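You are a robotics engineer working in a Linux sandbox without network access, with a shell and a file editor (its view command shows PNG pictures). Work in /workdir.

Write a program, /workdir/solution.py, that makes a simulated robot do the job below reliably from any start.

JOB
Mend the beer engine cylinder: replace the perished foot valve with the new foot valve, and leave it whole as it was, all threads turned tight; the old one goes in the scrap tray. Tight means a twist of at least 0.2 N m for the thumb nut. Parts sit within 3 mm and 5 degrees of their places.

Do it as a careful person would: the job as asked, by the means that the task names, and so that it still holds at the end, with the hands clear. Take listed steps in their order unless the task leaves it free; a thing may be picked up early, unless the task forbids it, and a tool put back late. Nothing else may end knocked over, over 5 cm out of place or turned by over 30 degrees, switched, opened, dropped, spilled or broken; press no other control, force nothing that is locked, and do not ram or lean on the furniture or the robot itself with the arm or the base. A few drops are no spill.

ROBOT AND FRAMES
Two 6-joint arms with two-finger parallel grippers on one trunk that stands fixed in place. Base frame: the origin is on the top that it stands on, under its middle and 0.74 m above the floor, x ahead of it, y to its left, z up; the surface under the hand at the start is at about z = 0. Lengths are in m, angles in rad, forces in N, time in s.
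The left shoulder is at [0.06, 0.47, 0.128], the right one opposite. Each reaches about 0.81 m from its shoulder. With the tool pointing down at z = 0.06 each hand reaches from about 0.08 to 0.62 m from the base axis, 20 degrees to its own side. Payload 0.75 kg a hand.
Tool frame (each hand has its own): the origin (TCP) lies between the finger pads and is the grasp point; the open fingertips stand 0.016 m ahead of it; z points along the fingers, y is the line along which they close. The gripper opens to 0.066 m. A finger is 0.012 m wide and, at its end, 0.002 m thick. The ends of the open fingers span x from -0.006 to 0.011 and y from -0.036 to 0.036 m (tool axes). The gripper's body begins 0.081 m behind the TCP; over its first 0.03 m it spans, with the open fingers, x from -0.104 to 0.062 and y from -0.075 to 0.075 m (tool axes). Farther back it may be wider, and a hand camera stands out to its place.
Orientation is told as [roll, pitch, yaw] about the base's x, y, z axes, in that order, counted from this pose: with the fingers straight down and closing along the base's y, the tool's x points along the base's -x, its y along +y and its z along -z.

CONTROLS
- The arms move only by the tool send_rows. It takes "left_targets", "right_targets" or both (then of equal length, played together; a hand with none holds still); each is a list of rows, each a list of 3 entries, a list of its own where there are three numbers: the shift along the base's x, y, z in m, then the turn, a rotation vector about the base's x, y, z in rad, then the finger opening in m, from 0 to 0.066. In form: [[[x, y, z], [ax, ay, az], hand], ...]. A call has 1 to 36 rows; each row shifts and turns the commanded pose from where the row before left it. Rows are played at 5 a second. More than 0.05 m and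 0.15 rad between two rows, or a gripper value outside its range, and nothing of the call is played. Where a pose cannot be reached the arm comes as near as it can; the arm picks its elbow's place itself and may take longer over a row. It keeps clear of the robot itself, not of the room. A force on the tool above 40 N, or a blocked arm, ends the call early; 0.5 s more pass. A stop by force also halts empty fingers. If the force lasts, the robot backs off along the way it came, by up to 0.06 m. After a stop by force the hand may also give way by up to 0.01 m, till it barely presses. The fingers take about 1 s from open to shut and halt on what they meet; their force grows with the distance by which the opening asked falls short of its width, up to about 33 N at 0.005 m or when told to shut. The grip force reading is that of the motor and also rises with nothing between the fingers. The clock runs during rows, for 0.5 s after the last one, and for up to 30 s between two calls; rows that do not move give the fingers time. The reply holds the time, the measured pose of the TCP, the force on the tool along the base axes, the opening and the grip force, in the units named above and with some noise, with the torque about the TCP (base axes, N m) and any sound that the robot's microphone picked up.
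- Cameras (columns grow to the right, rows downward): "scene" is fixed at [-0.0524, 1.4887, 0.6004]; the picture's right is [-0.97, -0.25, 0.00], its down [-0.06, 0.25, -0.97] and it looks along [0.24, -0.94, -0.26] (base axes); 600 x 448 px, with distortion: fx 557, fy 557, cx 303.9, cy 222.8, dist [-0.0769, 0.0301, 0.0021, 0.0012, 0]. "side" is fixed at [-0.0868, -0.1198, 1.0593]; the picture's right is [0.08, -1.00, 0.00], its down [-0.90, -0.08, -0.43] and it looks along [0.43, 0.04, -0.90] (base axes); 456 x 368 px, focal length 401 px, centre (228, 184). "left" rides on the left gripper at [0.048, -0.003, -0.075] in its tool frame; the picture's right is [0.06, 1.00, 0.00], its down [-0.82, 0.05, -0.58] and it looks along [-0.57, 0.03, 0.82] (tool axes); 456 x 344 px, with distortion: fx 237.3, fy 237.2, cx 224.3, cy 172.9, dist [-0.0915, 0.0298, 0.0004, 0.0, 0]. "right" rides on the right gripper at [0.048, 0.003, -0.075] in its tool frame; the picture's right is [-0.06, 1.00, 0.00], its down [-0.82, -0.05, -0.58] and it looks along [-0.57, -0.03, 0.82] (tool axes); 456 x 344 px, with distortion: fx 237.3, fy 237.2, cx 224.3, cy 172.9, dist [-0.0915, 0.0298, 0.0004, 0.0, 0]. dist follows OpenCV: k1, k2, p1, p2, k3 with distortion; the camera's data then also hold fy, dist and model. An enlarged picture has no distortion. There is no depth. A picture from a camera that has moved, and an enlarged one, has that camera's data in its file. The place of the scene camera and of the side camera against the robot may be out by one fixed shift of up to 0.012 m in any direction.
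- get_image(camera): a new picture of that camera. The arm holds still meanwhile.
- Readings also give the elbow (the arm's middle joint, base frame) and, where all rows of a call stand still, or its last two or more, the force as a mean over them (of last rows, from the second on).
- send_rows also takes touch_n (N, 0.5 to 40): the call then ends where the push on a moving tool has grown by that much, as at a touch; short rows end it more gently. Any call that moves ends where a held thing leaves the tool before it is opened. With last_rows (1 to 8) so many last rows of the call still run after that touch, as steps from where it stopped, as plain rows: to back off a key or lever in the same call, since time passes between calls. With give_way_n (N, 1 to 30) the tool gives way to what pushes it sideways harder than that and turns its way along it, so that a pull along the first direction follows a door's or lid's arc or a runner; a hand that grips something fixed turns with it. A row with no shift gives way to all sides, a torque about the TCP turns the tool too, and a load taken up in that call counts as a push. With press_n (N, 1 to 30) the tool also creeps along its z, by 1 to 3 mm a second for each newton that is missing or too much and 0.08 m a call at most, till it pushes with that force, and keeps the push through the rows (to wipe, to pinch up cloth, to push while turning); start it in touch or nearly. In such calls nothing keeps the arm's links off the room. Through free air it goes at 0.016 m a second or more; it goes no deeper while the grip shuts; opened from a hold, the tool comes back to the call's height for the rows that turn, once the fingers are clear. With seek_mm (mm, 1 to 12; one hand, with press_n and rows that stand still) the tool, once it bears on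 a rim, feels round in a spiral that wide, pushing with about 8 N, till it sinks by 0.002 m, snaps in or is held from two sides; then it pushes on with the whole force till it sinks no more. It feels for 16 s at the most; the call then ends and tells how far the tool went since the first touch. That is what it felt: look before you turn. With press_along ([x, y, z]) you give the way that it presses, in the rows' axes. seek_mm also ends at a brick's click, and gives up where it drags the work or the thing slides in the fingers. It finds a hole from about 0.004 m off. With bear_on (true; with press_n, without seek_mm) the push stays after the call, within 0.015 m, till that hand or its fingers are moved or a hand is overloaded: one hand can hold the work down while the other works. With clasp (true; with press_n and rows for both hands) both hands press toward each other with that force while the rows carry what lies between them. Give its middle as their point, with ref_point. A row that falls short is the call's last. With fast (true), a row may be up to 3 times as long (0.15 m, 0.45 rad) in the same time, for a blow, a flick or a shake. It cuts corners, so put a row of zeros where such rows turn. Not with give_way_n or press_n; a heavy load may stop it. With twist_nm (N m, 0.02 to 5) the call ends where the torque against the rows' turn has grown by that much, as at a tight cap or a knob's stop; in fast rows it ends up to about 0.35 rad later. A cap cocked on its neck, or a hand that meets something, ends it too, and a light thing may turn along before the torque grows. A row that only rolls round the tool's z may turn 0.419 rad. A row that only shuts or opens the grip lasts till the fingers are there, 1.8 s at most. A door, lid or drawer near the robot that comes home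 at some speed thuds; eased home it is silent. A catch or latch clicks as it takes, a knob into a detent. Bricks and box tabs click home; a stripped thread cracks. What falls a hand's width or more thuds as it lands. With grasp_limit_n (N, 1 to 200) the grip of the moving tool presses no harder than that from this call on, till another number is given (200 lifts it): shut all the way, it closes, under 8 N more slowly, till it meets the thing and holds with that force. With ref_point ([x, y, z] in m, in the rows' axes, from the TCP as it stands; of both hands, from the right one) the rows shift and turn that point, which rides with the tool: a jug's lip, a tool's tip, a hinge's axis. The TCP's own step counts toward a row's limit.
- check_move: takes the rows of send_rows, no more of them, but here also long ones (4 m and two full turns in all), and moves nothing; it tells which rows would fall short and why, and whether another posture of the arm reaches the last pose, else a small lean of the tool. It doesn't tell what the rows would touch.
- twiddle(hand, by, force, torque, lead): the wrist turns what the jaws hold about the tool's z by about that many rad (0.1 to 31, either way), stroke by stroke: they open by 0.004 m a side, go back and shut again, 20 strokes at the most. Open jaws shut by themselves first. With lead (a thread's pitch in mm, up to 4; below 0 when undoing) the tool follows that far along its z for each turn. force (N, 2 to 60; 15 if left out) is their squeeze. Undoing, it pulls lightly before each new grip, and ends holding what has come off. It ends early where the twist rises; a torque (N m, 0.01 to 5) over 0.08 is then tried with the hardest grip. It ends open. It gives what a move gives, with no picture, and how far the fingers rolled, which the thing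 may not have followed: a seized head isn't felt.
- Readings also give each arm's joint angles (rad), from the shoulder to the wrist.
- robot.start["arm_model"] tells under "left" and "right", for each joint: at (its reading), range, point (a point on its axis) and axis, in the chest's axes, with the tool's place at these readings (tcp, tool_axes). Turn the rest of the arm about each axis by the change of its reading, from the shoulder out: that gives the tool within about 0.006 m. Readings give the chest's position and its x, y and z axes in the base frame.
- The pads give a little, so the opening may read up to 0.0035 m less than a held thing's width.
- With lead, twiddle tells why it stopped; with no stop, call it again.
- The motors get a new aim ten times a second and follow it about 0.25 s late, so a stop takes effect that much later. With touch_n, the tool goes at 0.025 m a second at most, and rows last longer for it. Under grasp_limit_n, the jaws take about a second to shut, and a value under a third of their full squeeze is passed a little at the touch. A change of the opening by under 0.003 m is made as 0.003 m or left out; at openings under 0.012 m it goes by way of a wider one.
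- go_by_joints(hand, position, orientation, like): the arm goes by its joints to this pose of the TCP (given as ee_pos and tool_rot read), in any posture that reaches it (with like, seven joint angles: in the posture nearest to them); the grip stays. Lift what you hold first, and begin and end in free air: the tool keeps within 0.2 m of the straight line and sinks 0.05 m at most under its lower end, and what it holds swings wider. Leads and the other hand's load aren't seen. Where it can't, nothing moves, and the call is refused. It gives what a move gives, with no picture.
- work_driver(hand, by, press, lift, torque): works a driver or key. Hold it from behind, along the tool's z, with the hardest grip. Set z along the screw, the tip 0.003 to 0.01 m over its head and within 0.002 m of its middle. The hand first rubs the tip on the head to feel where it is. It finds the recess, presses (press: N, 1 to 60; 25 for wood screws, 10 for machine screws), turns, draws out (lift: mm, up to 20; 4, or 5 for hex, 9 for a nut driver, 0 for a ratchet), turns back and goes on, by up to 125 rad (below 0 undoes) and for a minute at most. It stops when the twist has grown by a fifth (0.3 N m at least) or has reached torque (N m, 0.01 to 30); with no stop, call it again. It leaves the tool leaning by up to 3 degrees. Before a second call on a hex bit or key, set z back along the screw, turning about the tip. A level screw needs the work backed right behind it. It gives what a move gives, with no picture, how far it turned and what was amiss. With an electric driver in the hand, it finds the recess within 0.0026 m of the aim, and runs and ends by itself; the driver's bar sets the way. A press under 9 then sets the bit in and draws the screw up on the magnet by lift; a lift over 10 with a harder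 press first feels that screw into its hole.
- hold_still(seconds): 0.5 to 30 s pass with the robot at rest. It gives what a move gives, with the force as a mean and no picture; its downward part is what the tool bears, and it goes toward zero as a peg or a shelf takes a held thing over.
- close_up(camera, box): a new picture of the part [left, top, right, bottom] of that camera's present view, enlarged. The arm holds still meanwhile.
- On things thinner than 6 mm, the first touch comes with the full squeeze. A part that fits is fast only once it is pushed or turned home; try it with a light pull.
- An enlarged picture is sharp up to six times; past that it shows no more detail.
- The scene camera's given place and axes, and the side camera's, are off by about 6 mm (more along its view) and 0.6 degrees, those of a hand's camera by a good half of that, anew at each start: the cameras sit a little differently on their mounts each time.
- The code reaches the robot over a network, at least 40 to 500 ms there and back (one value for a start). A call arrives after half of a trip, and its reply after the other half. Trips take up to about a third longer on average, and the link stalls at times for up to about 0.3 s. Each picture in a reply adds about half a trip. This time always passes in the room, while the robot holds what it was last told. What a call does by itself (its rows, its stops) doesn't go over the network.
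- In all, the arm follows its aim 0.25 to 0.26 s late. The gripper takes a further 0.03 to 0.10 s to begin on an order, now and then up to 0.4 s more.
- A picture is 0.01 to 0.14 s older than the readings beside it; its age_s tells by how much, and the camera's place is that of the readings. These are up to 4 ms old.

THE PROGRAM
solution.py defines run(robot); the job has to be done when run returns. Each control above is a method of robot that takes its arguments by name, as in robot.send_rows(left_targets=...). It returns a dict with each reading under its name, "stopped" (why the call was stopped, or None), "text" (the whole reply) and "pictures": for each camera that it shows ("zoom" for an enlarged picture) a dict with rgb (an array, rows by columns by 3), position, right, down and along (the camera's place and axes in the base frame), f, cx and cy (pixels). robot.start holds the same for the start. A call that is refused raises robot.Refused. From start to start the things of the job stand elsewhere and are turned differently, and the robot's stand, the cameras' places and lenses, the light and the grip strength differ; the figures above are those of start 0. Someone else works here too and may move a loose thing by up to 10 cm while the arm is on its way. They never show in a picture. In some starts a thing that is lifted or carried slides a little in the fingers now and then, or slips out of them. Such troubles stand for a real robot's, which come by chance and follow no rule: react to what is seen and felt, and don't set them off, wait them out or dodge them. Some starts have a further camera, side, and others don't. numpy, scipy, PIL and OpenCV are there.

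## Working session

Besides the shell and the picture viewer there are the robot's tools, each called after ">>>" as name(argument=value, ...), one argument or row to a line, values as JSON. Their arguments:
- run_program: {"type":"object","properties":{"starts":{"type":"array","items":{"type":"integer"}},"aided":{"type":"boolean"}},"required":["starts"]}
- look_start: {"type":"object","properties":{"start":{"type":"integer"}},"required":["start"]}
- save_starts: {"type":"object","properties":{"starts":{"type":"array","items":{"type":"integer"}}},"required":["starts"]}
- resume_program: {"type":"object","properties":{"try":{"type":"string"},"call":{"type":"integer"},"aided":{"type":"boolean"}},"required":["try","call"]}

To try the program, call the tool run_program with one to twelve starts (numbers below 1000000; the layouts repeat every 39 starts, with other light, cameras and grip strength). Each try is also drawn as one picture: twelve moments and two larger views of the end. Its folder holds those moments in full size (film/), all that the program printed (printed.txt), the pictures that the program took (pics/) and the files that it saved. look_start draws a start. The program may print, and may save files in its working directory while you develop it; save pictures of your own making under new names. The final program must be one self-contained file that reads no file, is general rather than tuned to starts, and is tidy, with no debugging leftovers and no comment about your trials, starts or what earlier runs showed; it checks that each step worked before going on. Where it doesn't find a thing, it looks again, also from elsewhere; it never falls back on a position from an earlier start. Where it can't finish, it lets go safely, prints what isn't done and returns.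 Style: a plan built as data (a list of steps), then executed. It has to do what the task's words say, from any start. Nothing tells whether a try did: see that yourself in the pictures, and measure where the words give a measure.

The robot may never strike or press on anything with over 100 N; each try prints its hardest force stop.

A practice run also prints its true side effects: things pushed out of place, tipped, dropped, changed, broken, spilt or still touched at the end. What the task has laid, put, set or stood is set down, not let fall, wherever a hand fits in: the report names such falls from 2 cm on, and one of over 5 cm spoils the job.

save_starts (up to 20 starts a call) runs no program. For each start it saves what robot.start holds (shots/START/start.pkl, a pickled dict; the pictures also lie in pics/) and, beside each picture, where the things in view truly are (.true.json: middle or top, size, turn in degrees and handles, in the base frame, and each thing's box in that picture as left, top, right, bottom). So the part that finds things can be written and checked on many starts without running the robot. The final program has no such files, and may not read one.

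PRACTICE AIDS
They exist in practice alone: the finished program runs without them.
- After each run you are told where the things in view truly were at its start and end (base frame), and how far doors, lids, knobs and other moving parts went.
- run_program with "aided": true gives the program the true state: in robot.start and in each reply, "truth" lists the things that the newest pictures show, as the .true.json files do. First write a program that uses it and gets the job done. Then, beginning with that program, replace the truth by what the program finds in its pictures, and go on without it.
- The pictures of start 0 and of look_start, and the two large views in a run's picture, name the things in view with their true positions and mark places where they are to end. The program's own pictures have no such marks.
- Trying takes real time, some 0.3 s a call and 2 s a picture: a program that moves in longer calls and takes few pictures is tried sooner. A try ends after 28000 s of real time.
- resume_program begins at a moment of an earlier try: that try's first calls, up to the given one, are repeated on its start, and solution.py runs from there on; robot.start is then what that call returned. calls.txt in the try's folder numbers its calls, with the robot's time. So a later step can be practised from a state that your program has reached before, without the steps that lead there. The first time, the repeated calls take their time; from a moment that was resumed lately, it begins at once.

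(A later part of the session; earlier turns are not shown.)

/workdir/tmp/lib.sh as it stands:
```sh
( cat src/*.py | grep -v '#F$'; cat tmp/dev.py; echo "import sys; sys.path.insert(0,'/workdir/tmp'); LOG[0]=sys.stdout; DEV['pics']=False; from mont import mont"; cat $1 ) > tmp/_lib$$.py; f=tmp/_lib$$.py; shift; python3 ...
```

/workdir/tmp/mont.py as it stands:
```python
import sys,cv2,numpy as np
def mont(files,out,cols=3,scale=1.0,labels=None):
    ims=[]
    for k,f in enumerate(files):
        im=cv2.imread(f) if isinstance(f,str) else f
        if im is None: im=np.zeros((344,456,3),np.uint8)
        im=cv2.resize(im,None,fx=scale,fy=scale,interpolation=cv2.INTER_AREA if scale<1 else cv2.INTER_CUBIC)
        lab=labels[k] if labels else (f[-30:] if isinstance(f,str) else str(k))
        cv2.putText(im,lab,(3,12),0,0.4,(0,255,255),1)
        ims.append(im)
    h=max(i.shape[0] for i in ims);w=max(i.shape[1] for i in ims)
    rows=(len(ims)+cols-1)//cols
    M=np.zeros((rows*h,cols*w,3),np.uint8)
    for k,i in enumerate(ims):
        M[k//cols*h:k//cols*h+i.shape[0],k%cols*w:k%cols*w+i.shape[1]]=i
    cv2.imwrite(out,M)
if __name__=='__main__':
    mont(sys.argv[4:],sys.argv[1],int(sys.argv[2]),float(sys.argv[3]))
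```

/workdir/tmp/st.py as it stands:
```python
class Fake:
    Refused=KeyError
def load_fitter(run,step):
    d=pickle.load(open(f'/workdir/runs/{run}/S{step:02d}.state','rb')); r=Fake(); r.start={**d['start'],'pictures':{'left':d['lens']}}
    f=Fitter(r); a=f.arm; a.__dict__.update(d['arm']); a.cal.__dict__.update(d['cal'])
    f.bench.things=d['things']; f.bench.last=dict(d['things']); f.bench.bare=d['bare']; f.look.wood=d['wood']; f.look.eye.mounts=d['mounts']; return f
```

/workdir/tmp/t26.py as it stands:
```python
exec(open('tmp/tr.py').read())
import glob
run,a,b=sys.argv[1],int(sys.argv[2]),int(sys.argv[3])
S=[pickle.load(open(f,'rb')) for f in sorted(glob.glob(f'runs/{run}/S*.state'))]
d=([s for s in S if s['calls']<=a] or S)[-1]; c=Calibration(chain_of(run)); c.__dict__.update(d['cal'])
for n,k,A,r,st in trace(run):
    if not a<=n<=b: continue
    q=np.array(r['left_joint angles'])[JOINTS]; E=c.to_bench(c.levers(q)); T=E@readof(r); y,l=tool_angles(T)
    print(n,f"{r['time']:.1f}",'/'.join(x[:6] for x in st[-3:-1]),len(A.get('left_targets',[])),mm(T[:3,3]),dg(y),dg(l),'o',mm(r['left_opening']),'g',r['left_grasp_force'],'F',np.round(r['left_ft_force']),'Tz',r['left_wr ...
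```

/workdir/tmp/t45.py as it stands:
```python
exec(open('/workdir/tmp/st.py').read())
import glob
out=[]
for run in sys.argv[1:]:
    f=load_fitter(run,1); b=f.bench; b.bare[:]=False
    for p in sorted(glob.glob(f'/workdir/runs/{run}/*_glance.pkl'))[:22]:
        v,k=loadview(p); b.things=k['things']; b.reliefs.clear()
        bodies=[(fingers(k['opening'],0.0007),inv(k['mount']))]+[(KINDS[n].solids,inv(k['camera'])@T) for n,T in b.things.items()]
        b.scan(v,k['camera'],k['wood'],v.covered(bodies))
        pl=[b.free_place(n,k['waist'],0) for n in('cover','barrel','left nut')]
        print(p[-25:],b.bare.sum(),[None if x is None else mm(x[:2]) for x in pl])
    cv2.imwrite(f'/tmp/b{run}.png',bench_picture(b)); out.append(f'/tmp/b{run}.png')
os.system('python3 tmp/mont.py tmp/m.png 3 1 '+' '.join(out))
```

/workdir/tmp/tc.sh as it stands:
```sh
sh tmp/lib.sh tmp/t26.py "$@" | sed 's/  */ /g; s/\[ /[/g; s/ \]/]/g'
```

>>> run_program(
  starts=[57,69,116,54,46,66,68,97],
)

```text
start 57: the program ran to its end; ended at 1241 s after 743 calls; force stops 0; side effects: none; picture: runs/040_start57/film.png
truly, at the start (base frame, m): foot valve middle [0.212, 0.326, 0.017], turned -70.0 degrees; valve cage middle [0.221, 0.187, 0.047], turned -85.0 degrees; steel barrel middle [0.221, 0.187, 0.097], turned -85.0 degrees; piston middle [0.221, 0.187, 0.136], turned -85.0 degrees; top cover middle [0.221, 0.187, 0.165], turned -85.0 degrees; thumb nut middle [0.217, 0.237, 0.172], turned -85.0 degrees; thumb nut middle [0.225, 0.138, 0.172], turned -85.0 degrees; scrap tray top [0.313, -0.046, 0.004], turned -95.0 degrees; tasting glass middle [0.335, -0.611, 0.035], turned 95.0 degrees; tasting glass middle [0.247, -0.618, 0.035], turned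 95.0 degrees; tasting glass middle [0.422, -0.604, 0.035], turned 95.0 degrees; leaflet middle [0.538, 0.194, 0.133], turned -82.0 degrees; red miniature middle [0.428, -0.689, 0.053], turned -85.0 degrees; valve spindle middle [0.328, -0.205, 0.043], turned 95.0 degrees; coil spring middle [0.271, -0.21, 0.037], turned 95.0 degrees; leaflet middle [0.581, -0.305, 0.133], turned -85.0 degrees
truly, at the end (base frame, m): foot valve middle [0.221, 0.187, 0.035], turned -175.0 degrees; valve cage middle [0.221, 0.187, 0.047], turned -85.0 degrees; steel barrel middle [0.221, 0.187, 0.097], turned -115.0 degrees; piston middle [0.221, 0.188, 0.136], turned -85.0 degrees; top cover middle [0.221, 0.188, 0.165], turned -86.0 degrees; thumb nut middle [0.217, 0.237, 0.172], turned -22.0 degrees; thumb nut middle [0.225, 0.138, 0.172], turned 60.0 degrees; perished foot valve middle [0.313, -0.047, 0.021], turned -37.0 degrees; scrap tray top [0.313, -0.046, 0.004], turned -95.0 degrees; tasting glass middle [0.335, -0.611, 0.035], turned 95.0 degrees; tasting glass middle [0.247, -0.618, 0.035], turned 95.0 degrees; tasting glass middle [0.422, -0.604, 0.035], turned 95.0 degrees; red miniature middle [0.428, -0.689, 0.053], turned -85.0 degrees; valve spindle middle [0.328, -0.205, 0.043], turned 95.0 degrees; coil spring middle [0.271, -0.21, 0.037], turned 95.0 degrees; leaflet middle [0.538, 0.194, 0.133], turned -82.0 degrees
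The cylinder is whole again with its new valve, and the old one is in the scrap tray.

start 69: the program ran to its end; ended at 976 s after 707 calls; force stops 0; side effects: none; picture: runs/040_start69/film.png
truly, at the start (base frame, m): foot valve middle [0.311, 0.119, 0.017], turned -21.0 degrees; valve cage middle [0.204, 0.173, 0.047], turned -84.0 degrees; steel barrel middle [0.204, 0.173, 0.097], turned -84.0 degrees; piston middle [0.204, 0.173, 0.136], turned -84.0 degrees; top cover middle [0.204, 0.173, 0.165], turned -84.0 degrees; thumb nut middle [0.2, 0.223, 0.172], turned -84.0 degrees; thumb nut middle [0.209, 0.124, 0.172], turned -84.0 degrees; scrap tray top [0.251, -0.043, 0.004], turned -122.0 degrees; tasting glass middle [0.33, -0.623, 0.035], turned 96.0 degrees; tasting glass middle [0.243, -0.632, 0.035], turned 96.0 degrees; tasting glass middle [0.418, -0.615, 0.035], turned 96.0 degrees; leaflet middle [0.524, 0.171, 0.133], turned -84.0 degrees; valve spindle middle [0.318, -0.218, 0.043], turned 96.0 degrees; red miniature middle [0.425, -0.699, 0.053], turned -84.0 degrees; coil spring middle [0.26, -0.223, 0.037], turned 96.0 degrees; leaflet middle [0.572, -0.313, 0.133], turned -84.0 degrees
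truly, at the end (base frame, m): foot valve middle [0.205, 0.174, 0.035], turned -22.0 degrees; valve cage middle [0.205, 0.173, 0.047], turned -84.0 degrees; steel barrel middle [0.205, 0.174, 0.097], turned -84.0 degrees; piston middle [0.204, 0.174, 0.136], turned -84.0 degrees; top cover middle [0.205, 0.174, 0.165], turned -85.0 degrees; thumb nut middle [0.2, 0.223, 0.172], turned -27.0 degrees; thumb nut middle [0.209, 0.124, 0.172], turned 30.0 degrees; perished foot valve middle [0.251, -0.042, 0.021], turned -103.0 degrees; scrap tray top [0.251, -0.043, 0.004], turned -122.0 degrees; tasting glass middle [0.33, -0.623, 0.035], turned 96.0 degrees; tasting glass middle [0.243, -0.632, 0.035], turned 96.0 degrees; tasting glass middle [0.418, -0.615, 0.035], turned 96.0 degrees; valve spindle middle [0.318, -0.218, 0.043], turned 96.0 degrees; red miniature middle [0.425, -0.699, 0.053], turned -84.0 degrees; coil spring middle [0.26, -0.223, 0.037], turned 96.0 degrees; leaflet middle [0.572, -0.313, 0.133], turned -84.0 degrees
Trouble while trying to run the right nut down: the arm was stopped (stopped in row 1 (left hand): the held thing left the tool; the commanded pose is now the measured one)
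The cylinder is whole again with its new valve, and the old one is in the scrap tray.

start 116: the program ran to its end; ended at 1293 s after 849 calls; force stops 0; side effects: none; picture: runs/040_start116/film.png
truly, at the start (base frame, m): foot valve middle [0.266, 0.305, 0.017], turned -33.0 degrees; valve cage middle [0.21, 0.188, 0.047], turned -85.0 degrees; steel barrel middle [0.21, 0.188, 0.097], turned -85.0 degrees; piston middle [0.21, 0.188, 0.136], turned -85.0 degrees; top cover middle [0.21, 0.188, 0.165], turned -85.0 degrees; thumb nut middle [0.206, 0.237, 0.172], turned -85.0 degrees; thumb nut middle [0.214, 0.138, 0.172], turned -85.0 degrees; scrap tray top [0.342, 0.024, 0.004], turned -142.0 degrees; tasting glass middle [0.326, -0.611, 0.035], turned 95.0 degrees; tasting glass middle [0.238, -0.618, 0.035], turned 95.0 degrees; leaflet middle [0.505, 0.297, 0.133], turned -84.0 degrees; tasting glass middle [0.413, -0.603, 0.035], turned 95.0 degrees; red miniature middle [0.419, -0.688, 0.053], turned -85.0 degrees; valve spindle middle [0.319, -0.205, 0.043], turned 95.0 degrees; coil spring middle [0.261, -0.21, 0.037], turned 95.0 degrees; leaflet middle [0.571, -0.304, 0.133], turned -85.0 degrees
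truly, at the end (base frame, m): foot valve middle [0.211, 0.187, 0.035], turned -3.0 degrees; valve cage middle [0.21, 0.188, 0.047], turned -85.0 degrees; steel barrel middle [0.211, 0.188, 0.097], turned -115.0 degrees; piston middle [0.211, 0.188, 0.136], turned -86.0 degrees; top cover middle [0.211, 0.188, 0.165], turned -85.0 degrees; thumb nut middle [0.206, 0.237, 0.172], turned 134.0 degrees; thumb nut middle [0.214, 0.138, 0.172], turned -28.0 degrees; perished foot valve middle [0.326, 0.036, 0.018], turned -123.0 degrees; scrap tray top [0.342, 0.025, 0.004], turned -142.0 degrees; tasting glass middle [0.326, -0.611, 0.035], turned 95.0 degrees; tasting glass middle [0.238, -0.618, 0.035], turned 95.0 degrees; leaflet middle [0.505, 0.297, 0.133], turned -84.0 degrees; tasting glass middle [0.413, -0.603, 0.035], turned 95.0 degrees; red miniature middle [0.419, -0.688, 0.053], turned -85.0 degrees; valve spindle middle [0.319, -0.205, 0.043], turned 95.0 degrees; coil spring middle [0.261, -0.21, 0.037], turned 95.0 degrees
Trouble while trying to take off the cover: there is no free place for the cover
Trouble while trying to put the perished valve in the scrap tray: the fingers did not get the old valve
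The cylinder is whole again with its new valve, and the old one is in the scrap tray.

start 54: the program ran to its end; ended at 1065 s after 783 calls; force stops 0; side effects: none; picture: runs/040_start54/film.png
truly, at the start (base frame, m): foot valve middle [0.199, 0.282, 0.017], turned 172.0 degrees; valve cage middle [0.262, 0.152, 0.047], turned -89.0 degrees; steel barrel middle [0.262, 0.152, 0.097], turned -89.0 degrees; piston middle [0.262, 0.151, 0.136], turned -89.0 degrees; top cover middle [0.262, 0.152, 0.165], turned -89.0 degrees; thumb nut middle [0.261, 0.201, 0.172], turned -89.0 degrees; thumb nut middle [0.264, 0.102, 0.172], turned -89.0 degrees; scrap tray top [0.378, 0.01, 0.004], turned -56.0 degrees; tasting glass middle [0.33, -0.652, 0.035], turned 91.0 degrees; tasting glass middle [0.242, -0.654, 0.035], turned 91.0 degrees; valve spindle middle [0.347, -0.247, 0.043], turned 91.0 degrees; coil spring middle [0.289, -0.248, 0.037], turned 91.0 degrees; tasting glass middle [0.418, -0.65, 0.035], turned 91.0 degrees; leaflet middle [0.594, -0.36, 0.133], turned -89.0 degrees; red miniature middle [0.419, -0.735, 0.053], turned -89.0 degrees; sealing ring middle [0.288, -0.19, 0.033], turned 91.0 degrees
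truly, at the end (base frame, m): foot valve middle [0.262, 0.152, 0.035], turned 125.0 degrees; valve cage middle [0.262, 0.153, 0.047], turned -89.0 degrees; steel barrel middle [0.262, 0.153, 0.097], turned -119.0 degrees; piston middle [0.262, 0.153, 0.136], turned -89.0 degrees; top cover middle [0.262, 0.152, 0.165], turned -89.0 degrees; thumb nut middle [0.261, 0.201, 0.172], turned -15.0 degrees; thumb nut middle [0.264, 0.102, 0.172], turned 0.0 degrees; perished foot valve middle [0.38, 0.007, 0.021], turned -29.0 degrees; scrap tray top [0.378, 0.01, 0.004], turned -56.0 degrees; tasting glass middle [0.33, -0.652, 0.035], turned 91.0 degrees; tasting glass middle [0.242, -0.654, 0.035], turned 91.0 degrees; valve spindle middle [0.347, -0.247, 0.043], turned 91.0 degrees; coil spring middle [0.289, -0.248, 0.037], turned 91.0 degrees; tasting glass middle [0.418, -0.65, 0.035], turned 91.0 degrees; leaflet middle [0.594, -0.36, 0.133], turned -89.0 degrees; red miniature middle [0.419, -0.735, 0.053], turned -89.0 degrees
The cylinder is whole again with its new valve, and the old one is in the scrap tray.

start 46: the program ran to its end; ended at 1315 s after 818 calls; force stops 0; side effects: none; picture: runs/040_start46/film.png
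truly, at the start (base frame, m): foot valve middle [0.122, 0.229, 0.017], turned 5.0 degrees; valve cage middle [0.297, 0.19, 0.047], turned -85.0 degrees; steel barrel middle [0.297, 0.19, 0.097], turned -85.0 degrees; piston middle [0.297, 0.19, 0.136], turned -85.0 degrees; top cover middle [0.297, 0.19, 0.165], turned -85.0 degrees; thumb nut middle [0.292, 0.24, 0.172], turned -85.0 degrees; thumb nut middle [0.301, 0.14, 0.172], turned -85.0 degrees; scrap tray top [0.428, 0.021, 0.004], turned 143.0 degrees; tasting glass middle [0.329, -0.615, 0.035], turned 95.0 degrees; tasting glass middle [0.416, -0.607, 0.035], turned 95.0 degrees; leaflet middle [0.601, 0.266, 0.133], turned -88.0 degrees; tasting glass middle [0.504, -0.599, 0.035], turned 95.0 degrees; coil spring middle [0.349, -0.207, 0.037], turned 95.0 degrees; valve spindle middle [0.407, -0.201, 0.043], turned 95.0 degrees; red miniature middle [0.511, -0.684, 0.053], turned -85.0 degrees; sealing ring middle [0.344, -0.149, 0.033], turned 95.0 degrees
truly, at the end (base frame, m): foot valve middle [0.297, 0.19, 0.035], turned 21.0 degrees; valve cage middle [0.297, 0.191, 0.047], turned -85.0 degrees; steel barrel middle [0.297, 0.19, 0.097], turned -100.0 degrees; piston middle [0.296, 0.191, 0.136], turned -85.0 degrees; top cover middle [0.297, 0.191, 0.165], turned -85.0 degrees; thumb nut middle [0.292, 0.24, 0.172], turned 48.0 degrees; thumb nut middle [0.301, 0.14, 0.172], turned -29.0 degrees; perished foot valve middle [0.412, 0.033, 0.021], turned -84.0 degrees; scrap tray top [0.428, 0.02, 0.004], turned 143.0 degrees; tasting glass middle [0.329, -0.615, 0.035], turned 95.0 degrees; tasting glass middle [0.416, -0.607, 0.035], turned 95.0 degrees; tasting glass middle [0.504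, -0.599, 0.035], turned 95.0 degrees; coil spring middle [0.349, -0.207, 0.037], turned 95.0 degrees; valve spindle middle [0.407, -0.201, 0.043], turned 95.0 degrees; red miniature middle [0.511, -0.684, 0.053], turned -85.0 degrees; leaflet middle [0.601, 0.266, 0.133], turned -88.0 degrees
Trouble while trying to tighten the nuts: something is in the way of the hand
The cylinder is whole again with its new valve, and the old one is in the scrap tray.

start 66: the program ran to its end; ended at 1762 s after 950 calls; force stops 0; side effects: none; picture: runs/040_start66/film.png
truly, at the start (base frame, m): foot valve middle [0.453, 0.148, 0.017], turned 60.0 degrees; valve cage middle [0.329, 0.123, 0.047], turned -95.0 degrees; steel barrel middle [0.329, 0.123, 0.097], turned -95.0 degrees; piston middle [0.329, 0.123, 0.136], turned -95.0 degrees; top cover middle [0.329, 0.123, 0.165], turned -95.0 degrees; thumb nut middle [0.334, 0.173, 0.172], turned -95.0 degrees; thumb nut middle [0.324, 0.074, 0.172], turned -95.0 degrees; scrap tray top [0.415, -0.048, 0.004], turned 80.0 degrees; valve spindle middle [0.367, -0.282, 0.043], turned 85.0 degrees; coil spring middle [0.309, -0.276, 0.037], turned 85.0 degrees; tasting glass middle [0.302, -0.683, 0.035], turned 85.0 degrees; tasting glass middle [0.215, -0.674, 0.035], turned 85.0 degrees; tasting glass middle [0.39, -0.691, 0.035], turned 85.0 degrees; leaflet middle [0.598, -0.424, 0.133], turned -95.0 degrees; sealing ring middle [0.314, -0.219, 0.033], turned 85.0 degrees; measure badge middle [0.372, -0.226, 0.022], turned -95.0 degrees
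truly, at the end (base frame, m): foot valve middle [0.328, 0.124, 0.035], turned 32.0 degrees; valve cage middle [0.329, 0.125, 0.047], turned -95.0 degrees; steel barrel middle [0.329, 0.125, 0.097], turned -125.0 degrees; piston middle [0.329, 0.125, 0.136], turned -95.0 degrees; top cover middle [0.329, 0.124, 0.165], turned -96.0 degrees; thumb nut middle [0.334, 0.173, 0.172], turned -27.0 degrees; thumb nut middle [0.324, 0.074, 0.172], turned -67.0 degrees; perished foot valve middle [0.404, -0.008, 0.018], turned -178.0 degrees; scrap tray top [0.415, -0.048, 0.004], turned 80.0 degrees; valve spindle middle [0.367, -0.282, 0.043], turned 85.0 degrees; coil spring middle [0.309, -0.276, 0.037], turned 85.0 degrees; tasting glass middle [0.302, -0.683, 0.035], turned 85.0 degrees; tasting glass middle [0.215, -0.674, 0.035], turned 85.0 degrees; tasting glass middle [0.39, -0.691, 0.035], turned 85.0 degrees; leaflet middle [0.598, -0.424, 0.133], turned -95.0 degrees; sealing ring middle [0.314, -0.219, 0.033], turned 85.0 degrees
Trouble while trying to make sure that the perished valve is in the scrap tray: the old valve was not found
Trouble while trying to make sure that the perished valve is in the scrap tray: dev: no more searching
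Trouble while trying to make sure that the perished valve is in the scrap tray: dev: no more searching
Trouble while trying to make sure that the perished valve is in the scrap tray: dev: no more searching
Trouble while trying to make sure that the perished valve is in the scrap tray: dev: no more searching
Trouble while trying to make sure that the perished valve is in the scrap tray: dev: no more searching
Trouble while trying to make sure that the perished valve is in the scrap tray: dev: no more searching
Trouble while trying to make sure that the perished valve is in the scrap tray: dev: no more searching
Not done: make sure that the perished valve is in the scrap tray; take the hand clear

start 68: the program ran to its end; ended at 1281 s after 961 calls; force stops 0; side effects: none; picture: runs/040_start68/film.png
truly, at the start (base frame, m): foot valve middle [0.506, 0.175, 0.017], turned 126.0 degrees; valve cage middle [0.338, 0.147, 0.047], turned -97.0 degrees; steel barrel middle [0.338, 0.147, 0.097], turned -97.0 degrees; piston middle [0.338, 0.147, 0.136], turned -97.0 degrees; top cover middle [0.338, 0.147, 0.165], turned -97.0 degrees; thumb nut middle [0.344, 0.197, 0.172], turned -97.0 degrees; thumb nut middle [0.332, 0.098, 0.172], turned -97.0 degrees; scrap tray top [0.356, -0.058, 0.004], turned -120.0 degrees; leaflet middle [0.592, -0.407, 0.133], turned -97.0 degrees; tasting glass middle [0.376, -0.668, 0.035], turned 83.0 degrees; valve spindle middle [0.364, -0.259, 0.043], turned 83.0 degrees; tasting glass middle [0.289, -0.657, 0.035], turned 83.0 degrees; tasting glass middle [0.201, -0.647, 0.035], turned 83.0 degrees; measure badge middle [0.371, -0.203, 0.022], turned -97.0 degrees; red miniature middle [0.365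, -0.752, 0.053], turned -97.0 degrees; sealing ring middle [0.314, -0.194, 0.033], turned 83.0 degrees
truly, at the end (base frame, m): foot valve middle [0.337, 0.148, 0.035], turned -3.0 degrees; valve cage middle [0.338, 0.148, 0.047], turned -97.0 degrees; steel barrel middle [0.338, 0.148, 0.097], turned -127.0 degrees; piston middle [0.339, 0.148, 0.136], turned -112.0 degrees; top cover middle [0.338, 0.148, 0.165], turned -97.0 degrees; thumb nut middle [0.344, 0.197, 0.172], turned 79.0 degrees; thumb nut middle [0.332, 0.098, 0.172], turned -48.0 degrees; perished foot valve middle [0.344, -0.04, 0.018], turned 153.0 degrees; scrap tray top [0.356, -0.058, 0.004], turned -120.0 degrees; leaflet middle [0.592, -0.407, 0.133], turned -97.0 degrees; valve spindle middle [0.364, -0.259, 0.043], turned 83.0 degrees; tasting glass middle [0.376, -0.668, 0.035], turned 83.0 degrees; tasting glass middle [0.289, -0.657, 0.035], turned 83.0 degrees; coil spring middle [0.307, -0.252, 0.037], turned 83.0 degrees; tasting glass middle [0.201, -0.647, 0.035], turned 83.0 degrees; measure badge middle [0.371, -0.203, 0.022], turned -97.0 degrees
Trouble while trying to fit the new valve: the hand has no room at the new valve
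The cylinder is whole again with its new valve, and the old one is in the scrap tray.

start 97: the program ran to its end; ended at 1313 s after 767 calls; force stops 0; side effects: none; picture: runs/040_start97/film.png
truly, at the start (base frame, m): foot valve middle [0.514, 0.365, 0.025], turned 24.0 degrees; valve cage middle [0.322, 0.144, 0.047], turned -93.0 degrees; steel barrel middle [0.322, 0.144, 0.097], turned -93.0 degrees; piston middle [0.322, 0.144, 0.136], turned -93.0 degrees; top cover middle [0.322, 0.144, 0.165], turned -93.0 degrees; thumb nut middle [0.325, 0.194, 0.172], turned -93.0 degrees; thumb nut middle [0.32, 0.094, 0.172], turned -93.0 degrees; scrap tray top [0.296, -0.021, 0.004], turned 10.0 degrees; coil spring middle [0.318, -0.257, 0.037], turned 87.0 degrees; tasting glass middle [0.327, -0.663, 0.035], turned 87.0 degrees; valve spindle middle [0.376, -0.26, 0.043], turned 87.0 degrees; tasting glass middle [0.239, -0.658, 0.035], turned 87.0 degrees; tasting glass middle [0.415, -0.667, 0.035], turned 87.0 degrees; leaflet middle [0.612, -0.393, 0.133], turned -93.0 degrees; sealing ring middle [0.321, -0.199, 0.033], turned 87.0 degrees; measure badge middle [0.379, -0.204, 0.022], turned -93.0 degrees
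truly, at the end (base frame, m): foot valve middle [0.322, 0.144, 0.035], turned -25.0 degrees; valve cage middle [0.321, 0.144, 0.047], turned -93.0 degrees; steel barrel middle [0.322, 0.145, 0.097], turned -93.0 degrees; piston middle [0.322, 0.145, 0.136], turned -93.0 degrees; top cover middle [0.322, 0.145, 0.165], turned -93.0 degrees; thumb nut middle [0.325, 0.194, 0.172], turned -15.0 degrees; thumb nut middle [0.32, 0.094, 0.172], turned -37.0 degrees; perished foot valve middle [0.295, -0.02, 0.021], turned -97.0 degrees; scrap tray top [0.296, -0.021, 0.004], turned 10.0 degrees; coil spring middle [0.318, -0.257, 0.037], turned 87.0 degrees; tasting glass middle [0.327, -0.663, 0.035], turned 87.0 degrees; valve spindle middle [0.376, -0.26, 0.043], turned 87.0 degrees; tasting glass middle [0.239, -0.658, 0.035], turned 87.0 degrees; tasting glass middle [0.415, -0.667, 0.035], turned 87.0 degrees; leaflet middle [0.612, -0.393, 0.133], turned -93.0 degrees; sealing ring middle [0.321, -0.199, 0.033], turned 87.0 degrees
The cylinder is whole again with its new valve, and the old one is in the scrap tray.
```

```bash
cd /workdir; cat tmp/lg.sh; sh tmp/lg.sh 040_start66 8 9 | cut -c1-200; sh tmp/lg.sh 040_start66 18 19 | head -30 | cut -c1-200
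```

```text
# compact log: sh tmp/lg.sh run fromstep tostep
sed -n "/STEP $2 /,/STEP $3 /p" runs/$1/log.txt | grep -v "shut on .*nut\|glance\|^      \[" | sed 's/  */ /g; s/\[ /[/g; s/ \]/]/g; s/ cpu.*//' | cut -c1-150
STEP 8 put the perished valve in the scrap tray t=411 call 268
 [055_tray] share 0.78/0.73 n 67 d [-7.7 -2.1 -0.] [0. -0. -0.4] at [94.1 -164.5 -0.] tilt 0.0 yaw 85.2
 choose room 0.028 yaw -57.0 lean [-1.7 -1.1] at [0.8 -1.2 58.1]
 choose room 0.028 yaw -57.0 lean [-1.7 -1.1] at [0.8 -1.2 58.1]
 choose room 0.028 yaw -57.0 lean [-1.7 -1.1] at [0.8 -1.2 58.1]
 [056_sight] share 0.81/0.78 n 370 d [-0.1 0.1 -0.1] [-0. 0. -0.] 
 [057_old_valve] share 0.81/0.78 n 210 d [-0.1 -0. -0.] [0.2 0.1 0.] at [-0.1 -0. 18.] tilt 0.2 yaw 0.0
 grip at t=428 off [-0.6 -0. 1.3] [-0.3 -0.2 0.1] F [0.3, -1.1, -0.8] Tz -0.02 o 39.9 q5 -0.23
 shut on old valve: 9.5
 [058_tray] share 0.87/0.84 n 49 d [9.3 0.8 -0.] [-0. 0. 0.3] at [103.5 -163.7 -0.] tilt 0.0 yaw 85.6
 choose room 0.028 yaw -49.2 lean [-9.1 -7.8] at [104.3 -142.9 46.]
 via [-99.8 67.5 86.6]
 [059_held] share 0.62/0.57 n 238 d [-0.6 0. 0.6] [-0. -0.3 -0.3] at [4.3 0. 42.] tilt 177.4 yaw 122.8
 lowered t=447 off [0.6 0.2 2.1] [-0.1 0. -0.2] F [4.3, -7.2, -1.2] Tz 0.07 o 9.5 q5 -0.06
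 bears t=448 off [1.2 -0.2 2.1] [-0.1 -0.1 -0.1] F [4.4, -6.9, 0.1] Tz 0.03 o 9.5 q5 -0.06
 [060_tray] share 0.71/0.64 n 65 d [-1. -0.2 -0.] [0. 0. 1.3] at [102.4 -163.9 -0.] tilt 0.0 yaw 86.8
 not red 477 5639
STEP 9 fit the new valve t=453 call 299
STEP 18 make sure that the perished valve is in the scrap tray t=1113 call 779
 [113_tray] share 0.81/0.73 n 46 d [-0.8 1.4 -0.] [0. 0. -1.3] at [101.6 -162.5 -0.] tilt 0.0 yaw 85.5
 not red 1 4077
 [114_old_valve] share 0.09/0.07 n 165 d [-0. 0.7 1.3] [-0. 0.5 -0.3] at [107.9 -145.3 8.] tilt 9.0 yaw 7.7
 find old valve
 [115_old_valve] share 0.65/0.46 n 96 d [-6.3 8.1 13.1] [-125.5 59. 77.9] at [101.6 -138. 13.1] tilt 118.0 yaw -55.4
 [116_old_valve] share 0.26/0.24 n 165 d [9.6 -22.6 14.6] [-27.9 54.7 52.5] at [192.7 -52.6 14.6] tilt 59.1 yaw 59.6
 [117_old_valve] share 0.21/0.18 n 161 d [19.4 17.4 7.] [28.6 50. -55.] at [196.4 -30.6 7.] tilt 55.2 yaw -59.9
 [118_old_valve] share 0.37/0.36 n 121 d [-8.1 -25.6 11.5] [-69.7 70. 68.6] at [50.3 -72. 11.5] tilt 90.8 yaw -84.3
 [120_old_valve] share 0.29/0.26 n 172 d [-0.1 7.5 10.4] [-109.8 29.4 110.8] at [103.1 -133.1 14.4] tilt 89.5 yaw 141.5
 [121_old_valve] share 0.20/0.18 n 162 d [1.7 0. 26.7] [33.5 122.3 -17.5] at [101.6 -184.4 30.7] tilt 125.8 yaw 149.6
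 [122_old_valve] share 0.41/0.36 n 75 d [20.9 13.5 23.4] [-59.8 118.2 22.2] at [128.9 -132.6 23.4] tilt 130.7 yaw -123.5
 [123_old_valve] share 0.34/0.28 n 111 d [19.1 -26.6 26.1] [-129.5 2. 123.8] at [22.1 -333.5 26.1] tilt 92.6 yaw -7.1
 [124_old_valve] share 0.27/0.21 n 73 d [-11.3 -18.5 11.3] [-0.3 -0. 0.2] at [14.9 -327.6 11.3] tilt 0.3 yaw 0.2
 [125_old_valve] share 0.30/0.26 n 100 d [10.3 15.2 24.4] [93.9 96.7 -45.1] at [1.8 -305.8 24.4] tilt 127.5 yaw 90.8
 [127_old_valve] share 0.32/0.30 n 146 d [14.4 20.7 26.] [-21.6 124.2 3.5] at [117.7 -119.8 29.9] tilt 126.0 yaw -155.6
 [128_old_valve] share 0.24/0.23 n 157 d [-1.6 -9.2 18.4] [20.1 76.7 -24.6] at [98.2 -193.6 22.4] tilt 78.5 yaw -29.6
 [129_old_valve] share 0.25/0.22 n 146 d [-8.9 2.6 28.] [27.1 121.2 -9.9] at [128. 167.6 28.] tilt 123.9 yaw 151.7
 [130_old_valve] share 0.16/0.15 n 147 d [-4.2 -37.4 16.8] [-45.6 82.7 44.7] at [132.7 151.6 16.8] tilt 91.2 yaw -124.9
 [131_old_valve] share 0.13/0.13 n 156 d [-0.9 23.8 1.5] [16. 57.1 -27.9] at [136. 236.8 1.5] tilt 58.6 yaw -30.4
 [133_old_valve] share 0.31/0.29 n 76 d [-10. 14.8 33.7] [-1.1 121.4 2.] at [392. 266.8 33.7] tilt 121.4 yaw 179.9
 [134_old_valve] share 0.51/0.44 n 79 d [16.5 9.3 15.] [5.5 68.8 -5.7] at [107.4 384.7 15.] tilt 69.0 yaw -4.0
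 [136_old_valve] share 0.30/0.24 n 169 d [-3.3 8.7 -3.3] [-3.9 0.8 1.7] at [104.1 393.4 11.7] tilt 69.4 yaw -12.7
 [137_old_valve] share 0.21/0.19 n 186 d [-8.9 -0.2 -5.4] [1.9 -0. -0.7] at [98.5 384.5 9.6] tilt 69.3 yaw 0.1
 [138_old_valve] share 0.18/0.17 n 176 d [-1.6 8.4 -6.2] [-1.8 3.8 0.9] at [105.9 393.1 8.8] tilt 72.6 yaw -9.5
 [139_old_valve] share 0.24/0.22 n 192 d [9.6 -5.2 -5.8] [-2.4 -5.8 0.5] at [117.1 379.5 9.2] tilt 62.9 yaw -7.5
 [140_old_valve] share 0.39/0.33 n 78 d [9. 0.2 30.6] [49.3 113.5 -39.5] at [72. -293.8 30.6] tilt 119.3 yaw 142.5
 [141_old_valve] share 0.30/0.27 n 105 d [-9.8 -47.4 20.4] [-65.9 25.5 131.8] at [32.2 -344.4 20.4] tilt 54.2 yaw 148.5
 [142_old_valve] share 0.31/0.31 n 93 d [-4.2 -23.3 32.4] [-61.3 115.2 26.8] at [-13.3 -320.3 32.4] tilt 128.1 yaw -122.1
 [144_old_valve] share 0.28/0.24 n 106 d [-11.4 5.2 19.6] [74.3 66.5 -73.4] at [3.6 -291.8 19.6] tilt 90.5 yaw 65.1
```

```bash
cd /workdir && sh tmp/lg.sh 040_start116 4 5 | cut -c1-200; sh tmp/lg.sh 040_start116 8 9 | cut -c1-200; echo ======; grep -B6 -A4 TROUBLE runs/040_start46/log.txt | cut -c1-220; echo =====; grep -B8 -A10 TROUBLE runs/040_start68/log.txt | cut -c1-220
```

```text
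STEP 4 take off the cover t=299 call 169
 choose room 0.028 yaw -90.0 lean [0. -0.] at [0. -2. 172.]
TROUBLE there is no free place for the cover t 348.8 call 202 at [-84.5 -94.1 204.5] ['park:1748', 'clear_place:1608']
 choose room 0.028 yaw -90.0 lean [0. -0.] at [0. -2. 172.]
 choose room 0.028 yaw -90.0 lean [0. -0.] at [0. -2. 172.]
 choose room 0.028 yaw -90.0 lean [0. -0.] at [0. -2. 172.]
 [060_sight] share 0.00/0.00 n 0 d [0. 0. 0.] [0. 0. 0.] 
 [061_cover] share 0.75/0.74 n 279 d [0.2 -0.2 -0.7] [-0.4 0.2 0.1] at [0.2 -0.2 148.3] tilt 0.4 yaw 0.1
 grip at t=390 off [-0.6 1.5 -0.7] [0.4 0.2 -0.1] F [-0.2, 0.2, 0.4] Tz 0.01 o 65.7 q5 -0.43
 shut on cover: 57.8
 choose room 0.028 yaw -120.1 lean [0.4 -0.1] at [-276.3 -28.6 22.3]
 via [-24.4 54.6 241.1]
 [062_held] share 0.80/0.76 n 284 d [0.1 0.1 -0.] [0. 0. -0.1] at [0.7 0.1 22.3] tilt 179.7 yaw 89.8
 lowered t=405 off [-0.6 -2.1 0.1] [-0.2 -0. 0.1] F [0.5, 0.6, 9.3] Tz -0.04 o 57.8 q5 -0.12
 bears t=406 off [-0.6 -2.3 0.1] [-0.2 0.1 -0.1] F [1.3, 0.7, 12.8] Tz -0.09 o 57.8 q5 -0.12
 [063_cover] share 0.84/0.82 n 298 d [-0.3 0.2 0.2] [0. 0.5 -0.1] at [-276.9 -30.1 0.3] tilt 0.6 yaw -30.2
STEP 5 take out the piston t=408 call 247
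STEP 8 put the perished valve in the scrap tray t=527 call 335
 [082_tray] share 0.61/0.56 n 95 d [-2.3 -1.1 0.] [0. 0. 0.1] at [117.1 -173.6 0.] tilt 0.0 yaw 33.4
 choose room 0.028 yaw -57.0 lean [-1.7 -1.1] at [0.8 -1.2 58.1]
 choose room 0.028 yaw -57.0 lean [-1.7 -1.1] at [0.8 -1.2 58.1]
 choose room 0.028 yaw -57.0 lean [-1.7 -1.1] at [0.8 -1.2 58.1]
 [083_sight] share 0.75/0.70 n 356 d [-0.3 0.1 -0.] [0.1 0.1 -0.] 
 [084_old_valve] share 0.71/0.68 n 215 d [0.1 -0.1 -0.5] [0.1 0.1 -0.] at [0.1 -0.1 17.5] tilt 0.1 yaw -0.0
 grip at t=540 off [0.3 0.6 -1.5] [0.1 0. -0.1] F [0.6, -0.3, 0.8] Tz -0.05 o 39.9 q5 0.15
 shut on old valve: 21.8
TROUBLE the fingers did not get the old valve t 541.9 call 345 at [1.6 -1. 55.3] ['scrap:1771', 'fetch:1742', 'take:1677', 'shut:1304']
 [085_tray] share 0.60/0.55 n 95 d [0.2 -0.4 0.] [0. 0. 0.1] at [117.4 -174. 0.] tilt 0.0 yaw 33.5
 choose room 0.028 yaw -57.0 lean [-1.7 -1.1] at [0.9 -1.3 57.5]
 choose room 0.028 yaw -57.0 lean [-1.7 -1.1] at [0.9 -1.3 57.5]
 choose room 0.028 yaw -57.0 lean [-1.7 -1.1] at [0.9 -1.3 57.5]
 [086_sight] share 0.76/0.68 n 398 d [0. 0. 0.] [-0.1 0.1 0.] 
 [087_old_valve] share 0.69/0.67 n 219 d [0.7 0.4 -0.] [0.3 0. -0.] at [0.8 0.3 17.4] tilt 0.3 yaw -0.0
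 grip at t=562 off [-0.2 -0.8 -0.1] [0.3 0.1 0.1] F [-1.3, 1.0, -0.6] Tz 0.02 o 39.9 q5 0.16
 shut on old valve: 9.5
 [088_tray] share 0.58/0.40 n 75 d [0.5 -0.6 0.] [-0. 0. 0.4] at [117.9 -174.6 0.] tilt 0.0 yaw 33.9
 choose room 0.028 yaw -62.7 lean [0. 0.] at [119.1 -176.8 43.7]
 [089_held] share 0.58/0.55 n 235 d [-0.4 0.3 -0.8] [-0.4 -0.3 0.2] at [2.7 0.1 38.8] tilt 178.6 yaw 123.2
 lowered t=578 off [1.9 -0.2 -0.5] [-0.1 -0.1 0.3] F [-0.6, -0.1, 3.0] Tz 0.01 o 9.5 q5 -0.03
 bears t=579 off [1.9 -0.2 -0.5] [-0.1 -0.1 0.3] F [-0.7, -0.2, 4.2] Tz -0.02 o 9.5 q5 -0.03
 [090_tray] share 0.64/0.58 n 90 d [0.3 2.3 0.] [0. 0. -0.5] at [118.2 -172.3 0.] tilt 0.0 yaw 33.4
 not red 561 6464
STEP 9 fit the new valve t=585 call 379
======
  [115_right_nut] share 0.57/0.49 n 267 d [-0.3  0.1 -0.2] [ 1.6 -0.2  0.1] at [ -0.2 -50.2 164.6] tilt 1.7 yaw -131.9
   height right nut -0.4 []
   shut on right nut: 24.1
   stroke 3.0 t=1205 off [0.  0.5 0.1] [0.7 0.6 0. ] F [-1.5, 1.6, 0.0] Tz 0.11 o 23.8 q5 -1.50
  [116_left_nut] share 0.65/0.63 n 275 d [-0.2 -0.1 -0.1] [ 0.2 -0.3  0. ] at [  0.2  49.4 164.9] tilt 0.8 yaw -123.9
   height left nut -0.1 []
TROUBLE something is in the way of the hand t 1223.8 call 765 at [  4.   46.4 195.6] ['tighten:1947', 'stroke:1907', 'descend:1003', 'settle:989']
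  [117_right_nut] share 0.61/0.59 n 264 d [ 0.1 -0.1  0.3] [-1.7  0.4 -0. ] at [ -0.1 -50.3 164.5] tilt 0.4 yaw -131.9
   height right nut -0.5 []
   shut on right nut: 24.4
   STOP stopped in row 24 (left hand): the torque grew by the amount asked; the commanded pose is now the measured one
=====
STEP 9 fit the new valve t=456 call 335 cpu 33
   choose room 0.028 yaw -41.8 lean [-1.3 -1.5] at [167.9  44.1  38.6]
   choose room 0.028 yaw -41.8 lean [-1.3 -1.5] at [167.9  44.1  38.6]
  [060_new_valve] share 0.13/0.12 n 420 d [ 1.7  6.2 -1.1] [ 1.6  0.5 -0. ] at [168.5  51.2  -2.6] tilt 1.7 yaw 15.2
   find new valve
  [061_new_valve] share 0.16/0.15 n 187 d [ 9.2 -8.9  8.6] [-61.8  39.3 104.5] at [176.   36.1   8.6] tilt 62.0 yaw 119.7
  [062_new_valve] share 0.70/0.63 n 166 d [ 1.1 15.3 20.6] [ 89.3  91.5 -50.8] at [165.8  -3.2  20.6] tilt 120.1 yaw 90.6
  [063_glance]
TROUBLE the hand has no room at the new valve t 462.0 call 341 at [102.5  75.5 202.4] ['seat:1814', 'fetch:1742', 'take:1659']
  [064_glance]
  [065_rack] share 0.15/0.14 n 252 d [ -9.  -17.2   0. ] [  0.    0.  119.6] at [170.1  26.6   0. ] tilt 0.0 yaw 119.6
  [066_rack] share 0.43/0.17 n 144 d [2.3 1.  0. ] [ 0.   0.  -2.2] at [232.4  83.6   0. ] tilt 0.0 yaw -2.2
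  [067_rack] share 0.16/0.14 n 160 d [ -4.3 -26.6   0. ] [  0.   -0.  137.2] at [223.4  14.9   0. ] tilt 0.0 yaw 137.2
  [068_glance]
   choose room 0.02 yaw -87.9 lean [6.1 0.2] at [166.3 -23.1  22.5]
  [069_new_valve] share 0.60/0.55 n 373 d [-0.5  0.1  0.6] [ 0.  -1.2  0.3] at [165.1  -2.9  21.7] tilt 120.0 yaw 88.9
   grip at t=508 off [ 1.7 -0.5 -0.7] [-0.5 -0.1  0. ] F [1.9, -2.0, -0.8] Tz 0.02 o 46.0 q5 -0.88
   shut on new valve: 21.8
   choose room 0.028 yaw 179.4 lean [ 0.3 24.5] at [-92.5 184.   26. ]
```

```bash
cd /workdir && cd runs/040_start66 && python3 ../../tmp/mont.py ../../tmp/m.png 3 0.9 060_tray.jpg 113_tray.jpg 114_old_valve.jpg 115_old_valve.jpg 119_glance.jpg 120_old_valve.jpg; cd ../..; sh tmp/tc.sh 040_start46 757 768; sh tmp/tc.sh 040_start116 338 346; ls runs/040_start116/0[2-5]*glance.jpg | wc -l
```

```text
757 1213.3 reach/go 16 [0. 47.1 230.3] -50.6 [2.2 -0.8] o 33.6 g 0.0 F [2. -2. 2.] Tz -0.06 q5 0.06 
758 1214.5 height/over_r 0 [-0.3 47.4 228.9] -50.4 [2.4 -0.6] o 33.6 g 0.0 F [-0. 1. 2.] Tz 0.03 q5 0.06 
760 1217.1 wind/roll 4 [0.7 47.8 227.7] 31.2 [2.6 -0.6] o 33.6 g 0.0 F [-1. 1. 0.] Tz -0.04 q5 1.49 
761 1218.4 plumb/go 2 [-1.2 48.9 202.3] 31.5 [0.7 0.3] o 33.6 g 0.0 F [2. -2. 1.] Tz 0.09 q5 1.48 
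762 1219.7 settle/go 1 [-0. 50.3 204.] 31.1 [0.2 0.2] o 33.6 g 0.0 F [0. -2. -0.] Tz 0.02 q5 1.46 
763 1220.8 settle/go 1 [-0.2 50.4 205.1] 31.0 [-0.1 0.4] o 33.6 g 0.0 F [1. -0. -2.] Tz -0.01 q5 1.45 
764 1221.9 settle/trim 1 [1. 50.3 205.5] 31.0 [-0.2 0.1] o 33.6 g 0.0 F [-0. 1. -1.] Tz -0.02 q5 1.45 
765 1223.8 settle/go 4 [4. 46.4 195.6] 31.4 [-1.1 -0.8] o 34.2 g 1.2 F [-1. 1. 15.] Tz 0.02 q5 1.46 
766 1225.3 plumb/go 3 [2.6 48. 227.9] 31.5 [-0.1 -0.] o 33.6 g 0.1 F [-0. 1. -2.] Tz -0.05 q5 1.46 
767 1226.4 plumb/go 1 [2.4 48.1 242.] 31.4 [-0.1 0.] o 33.6 g 0.0 F [1. 0. -2.] Tz -0.04 q5 1.46 
768 1230.4 reach/go 15 [2.1 -51.8 236.8] -58.5 [0.5 1.5] o 33.6 g 0.0 F [-2. 4. -1.] Tz 0.03 q5 0.04 
338 533.1 reach/go 6 [1.8 -3.5 190.9] -57.3 [-1.6 -1.4] o 39.9 g 0.1 F [2. -3. 1.] Tz -0.03 q5 0.15 
341 535.8 plumb/go 3 [-0.6 1. 155.4] -56.9 [-1.9 -1.2] o 39.9 g 0.0 F [-0. 0. 2.] Tz -0.05 q5 0.15 
342 537.2 plumb/go 3 [-0.7 -1.8 116.7] -56.9 [-1.8 -0.9] o 39.9 g 0.0 F [-1. 0. 2.] Tz 0.04 q5 0.15 
343 538.6 plumb/go 3 [1. -0.7 80.] -57.1 [-1.5 -0.8] o 39.9 g 0.0 F [0. -0. 1.] Tz 0.05 q5 0.15 
344 540.2 settle/go 4 [1.1 -0.6 56.1] -57.1 [-1.5 -1.] o 39.9 g 0.1 F [1. -0. 1.] Tz -0.05 q5 0.15 
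345 541.9 shut/grip 2 [1.4 -0.8 55.4] -57.0 [-1.5 -1.] o 21.8 g 32.9 F [1. -0. 2.] Tz -0.02 q5 0.15 
346 543.3 free_h/grip 2 [1. -0.4 54.6] -56.9 [-1.5 -1.1] o 33.8 g 0.1 F [1. -0. 1.] Tz 0.01 q5 0.16 
29
```

View /workdir/tmp/m.png

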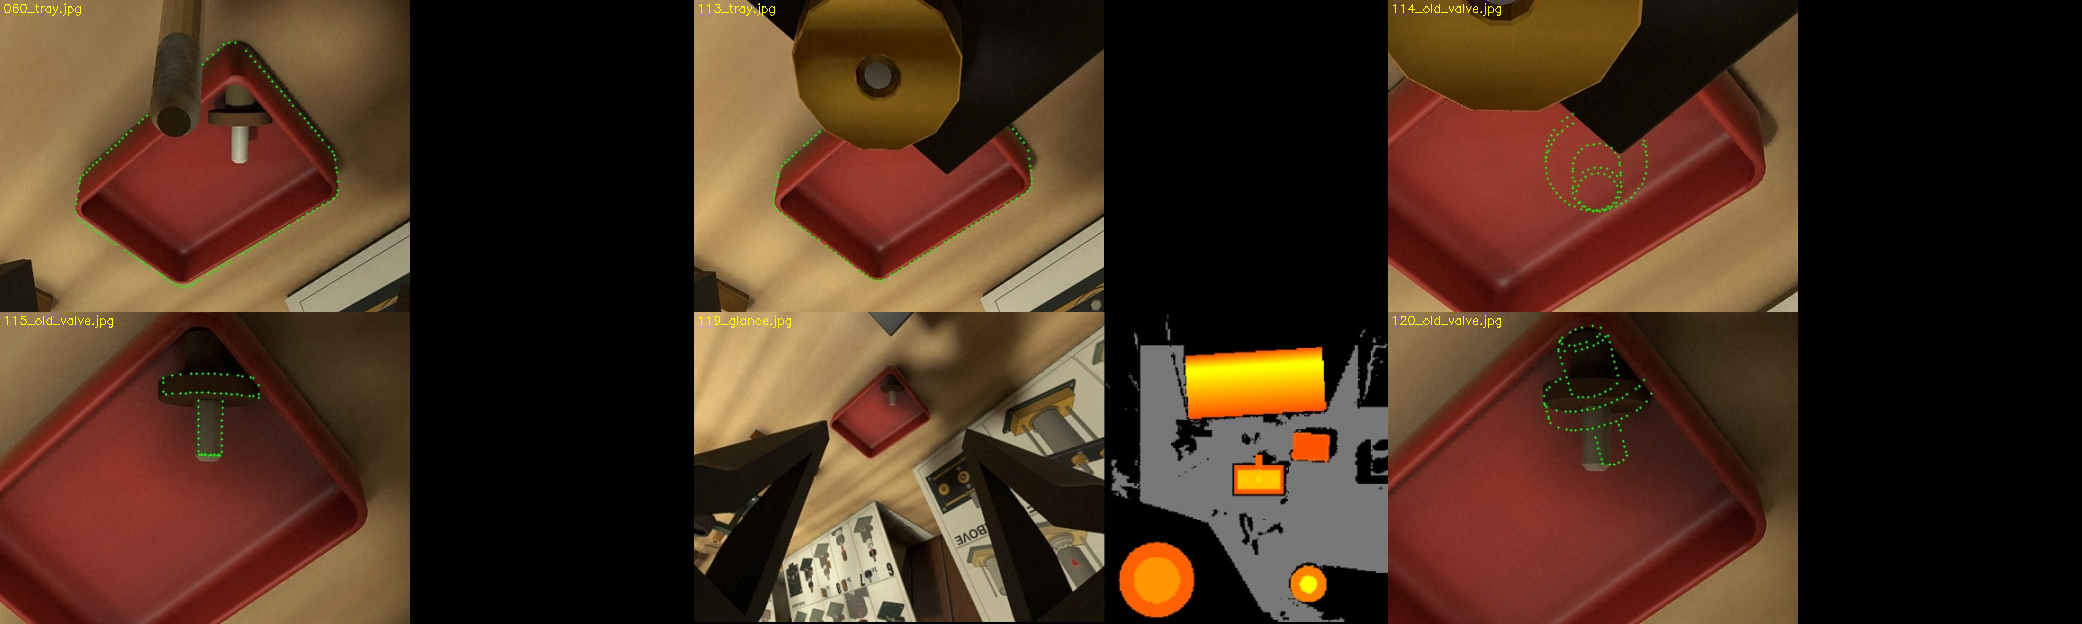

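```bash
cd /workdir && sed -i 's/\[:22\]/[:45]/' tmp/t45.py && sh tmp/lib.sh tmp/t45.py 040_start116 | cut -c1-70; cd runs/040_start116 && python3 ../../tmp/mont.py ../../tmp/m.png 3 0.8 03[6-9]_glance.jpg 04[0-4]_glance.jpg
```

```text
0_start116/011_glance.pkl 3931 [None, array([136., 312.]), array([136.
0_start116/015_glance.pkl 5057 [None, array([108., 308.]), array([136.
0_start116/016_glance.pkl 12767 [array([-156.,   24.]), array([-160., 
0_start116/020_glance.pkl 16666 [array([-180.,   20.]), array([-160., 
0_start116/022_glance.pkl 19656 [array([-180.,   20.]), array([-160., 
0_start116/024_glance.pkl 19717 [array([-192.,    0.]), array([-160., 
0_start116/026_glance.pkl 19705 [array([-196.,    0.]), array([-160., 
0_start116/031_glance.pkl 20137 [array([-260.,   16.]), array([ -96., 
0_start116/032_glance.pkl 20880 [array([-260.,   16.]), array([ -96., 
0_start116/037_glance.pkl 22231 [array([ -72., -172.]), array([ -96., 
0_start116/038_glance.pkl 23937 [array([-276.,  -36.]), array([-208., 
0_start116/039_glance.pkl 24594 [array([ -68., -168.]), array([ -96., 
0_start116/040_glance.pkl 24652 [array([-276.,  -32.]), array([-208., 
0_start116/041_glance.pkl 24791 [array([ -68., -168.]), array([ -96., 
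0_start116/042_glance.pkl 24763 [array([-276.,  -32.]), array([-208., 
0_start116/043_glance.pkl 24795 [array([ -68., -168.]), array([ -96., 
0_start116/044_glance.pkl 24772 [array([-276.,  -32.]), array([-208., 
0_start116/045_glance.pkl 24967 [array([ -68., -168.]), array([ -96., 
0_start116/046_glance.pkl 24971 [array([-276.,  -32.]), array([ -96., 
0_start116/047_glance.pkl 25102 [array([ -72., -168.]), array([ -96., 
0_start116/048_glance.pkl 25001 [array([-276.,  -32.]), array([-208., 
0_start116/049_glance.pkl 24994 [array([ -72., -168.]), array([ -96., 
0_start116/050_glance.pkl 24959 [array([-276.,  -28.]), array([-208., 
0_start116/051_glance.pkl 25166 [array([ -72., -168.]), array([ -96., 
0_start116/052_glance.pkl 25138 [array([-276.,  -28.]), array([-204., 
0_start116/053_glance.pkl 25033 [array([ -72., -168.]), array([ -96., 
0_start116/054_glance.pkl 24999 [array([-276.,  -28.]), array([-204., 
0_start116/055_glance.pkl 24960 [array([ -72., -168.]), array([ -96., 
0_start116/056_glance.pkl 24895 [array([-276.,  -28.]), array([-204., 
0_start116/057_glance.pkl 25182 [array([ -68., -168.]), array([ -96., 
0_start116/058_glance.pkl 25133 [array([-276.,  -28.]), array([-204., 
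0_start116/059_glance.pkl 25155 [array([-276.,  -28.]), array([ -96., 
0_start116/064_glance.pkl 25360 [array([ -68., -168.]), array([ -96., 
0_start116/069_glance.pkl 25239 [None, array([ -24., -156.]), array([1
0_start116/070_glance.pkl 25496 [array([ -24., -208.]), array([-144., 
0_start116/071_glance.pkl 26453 [array([-176.,   88.]), array([-184., 
0_start116/076_glance.pkl 26763 [array([ -24., -212.]), array([-184., 
0_start116/077_glance.pkl 26825 [array([ -24., -212.]), array([-184., 
0_start116/124_glance.pkl 26554 [array([-232.,   32.]), array([-160., 
```

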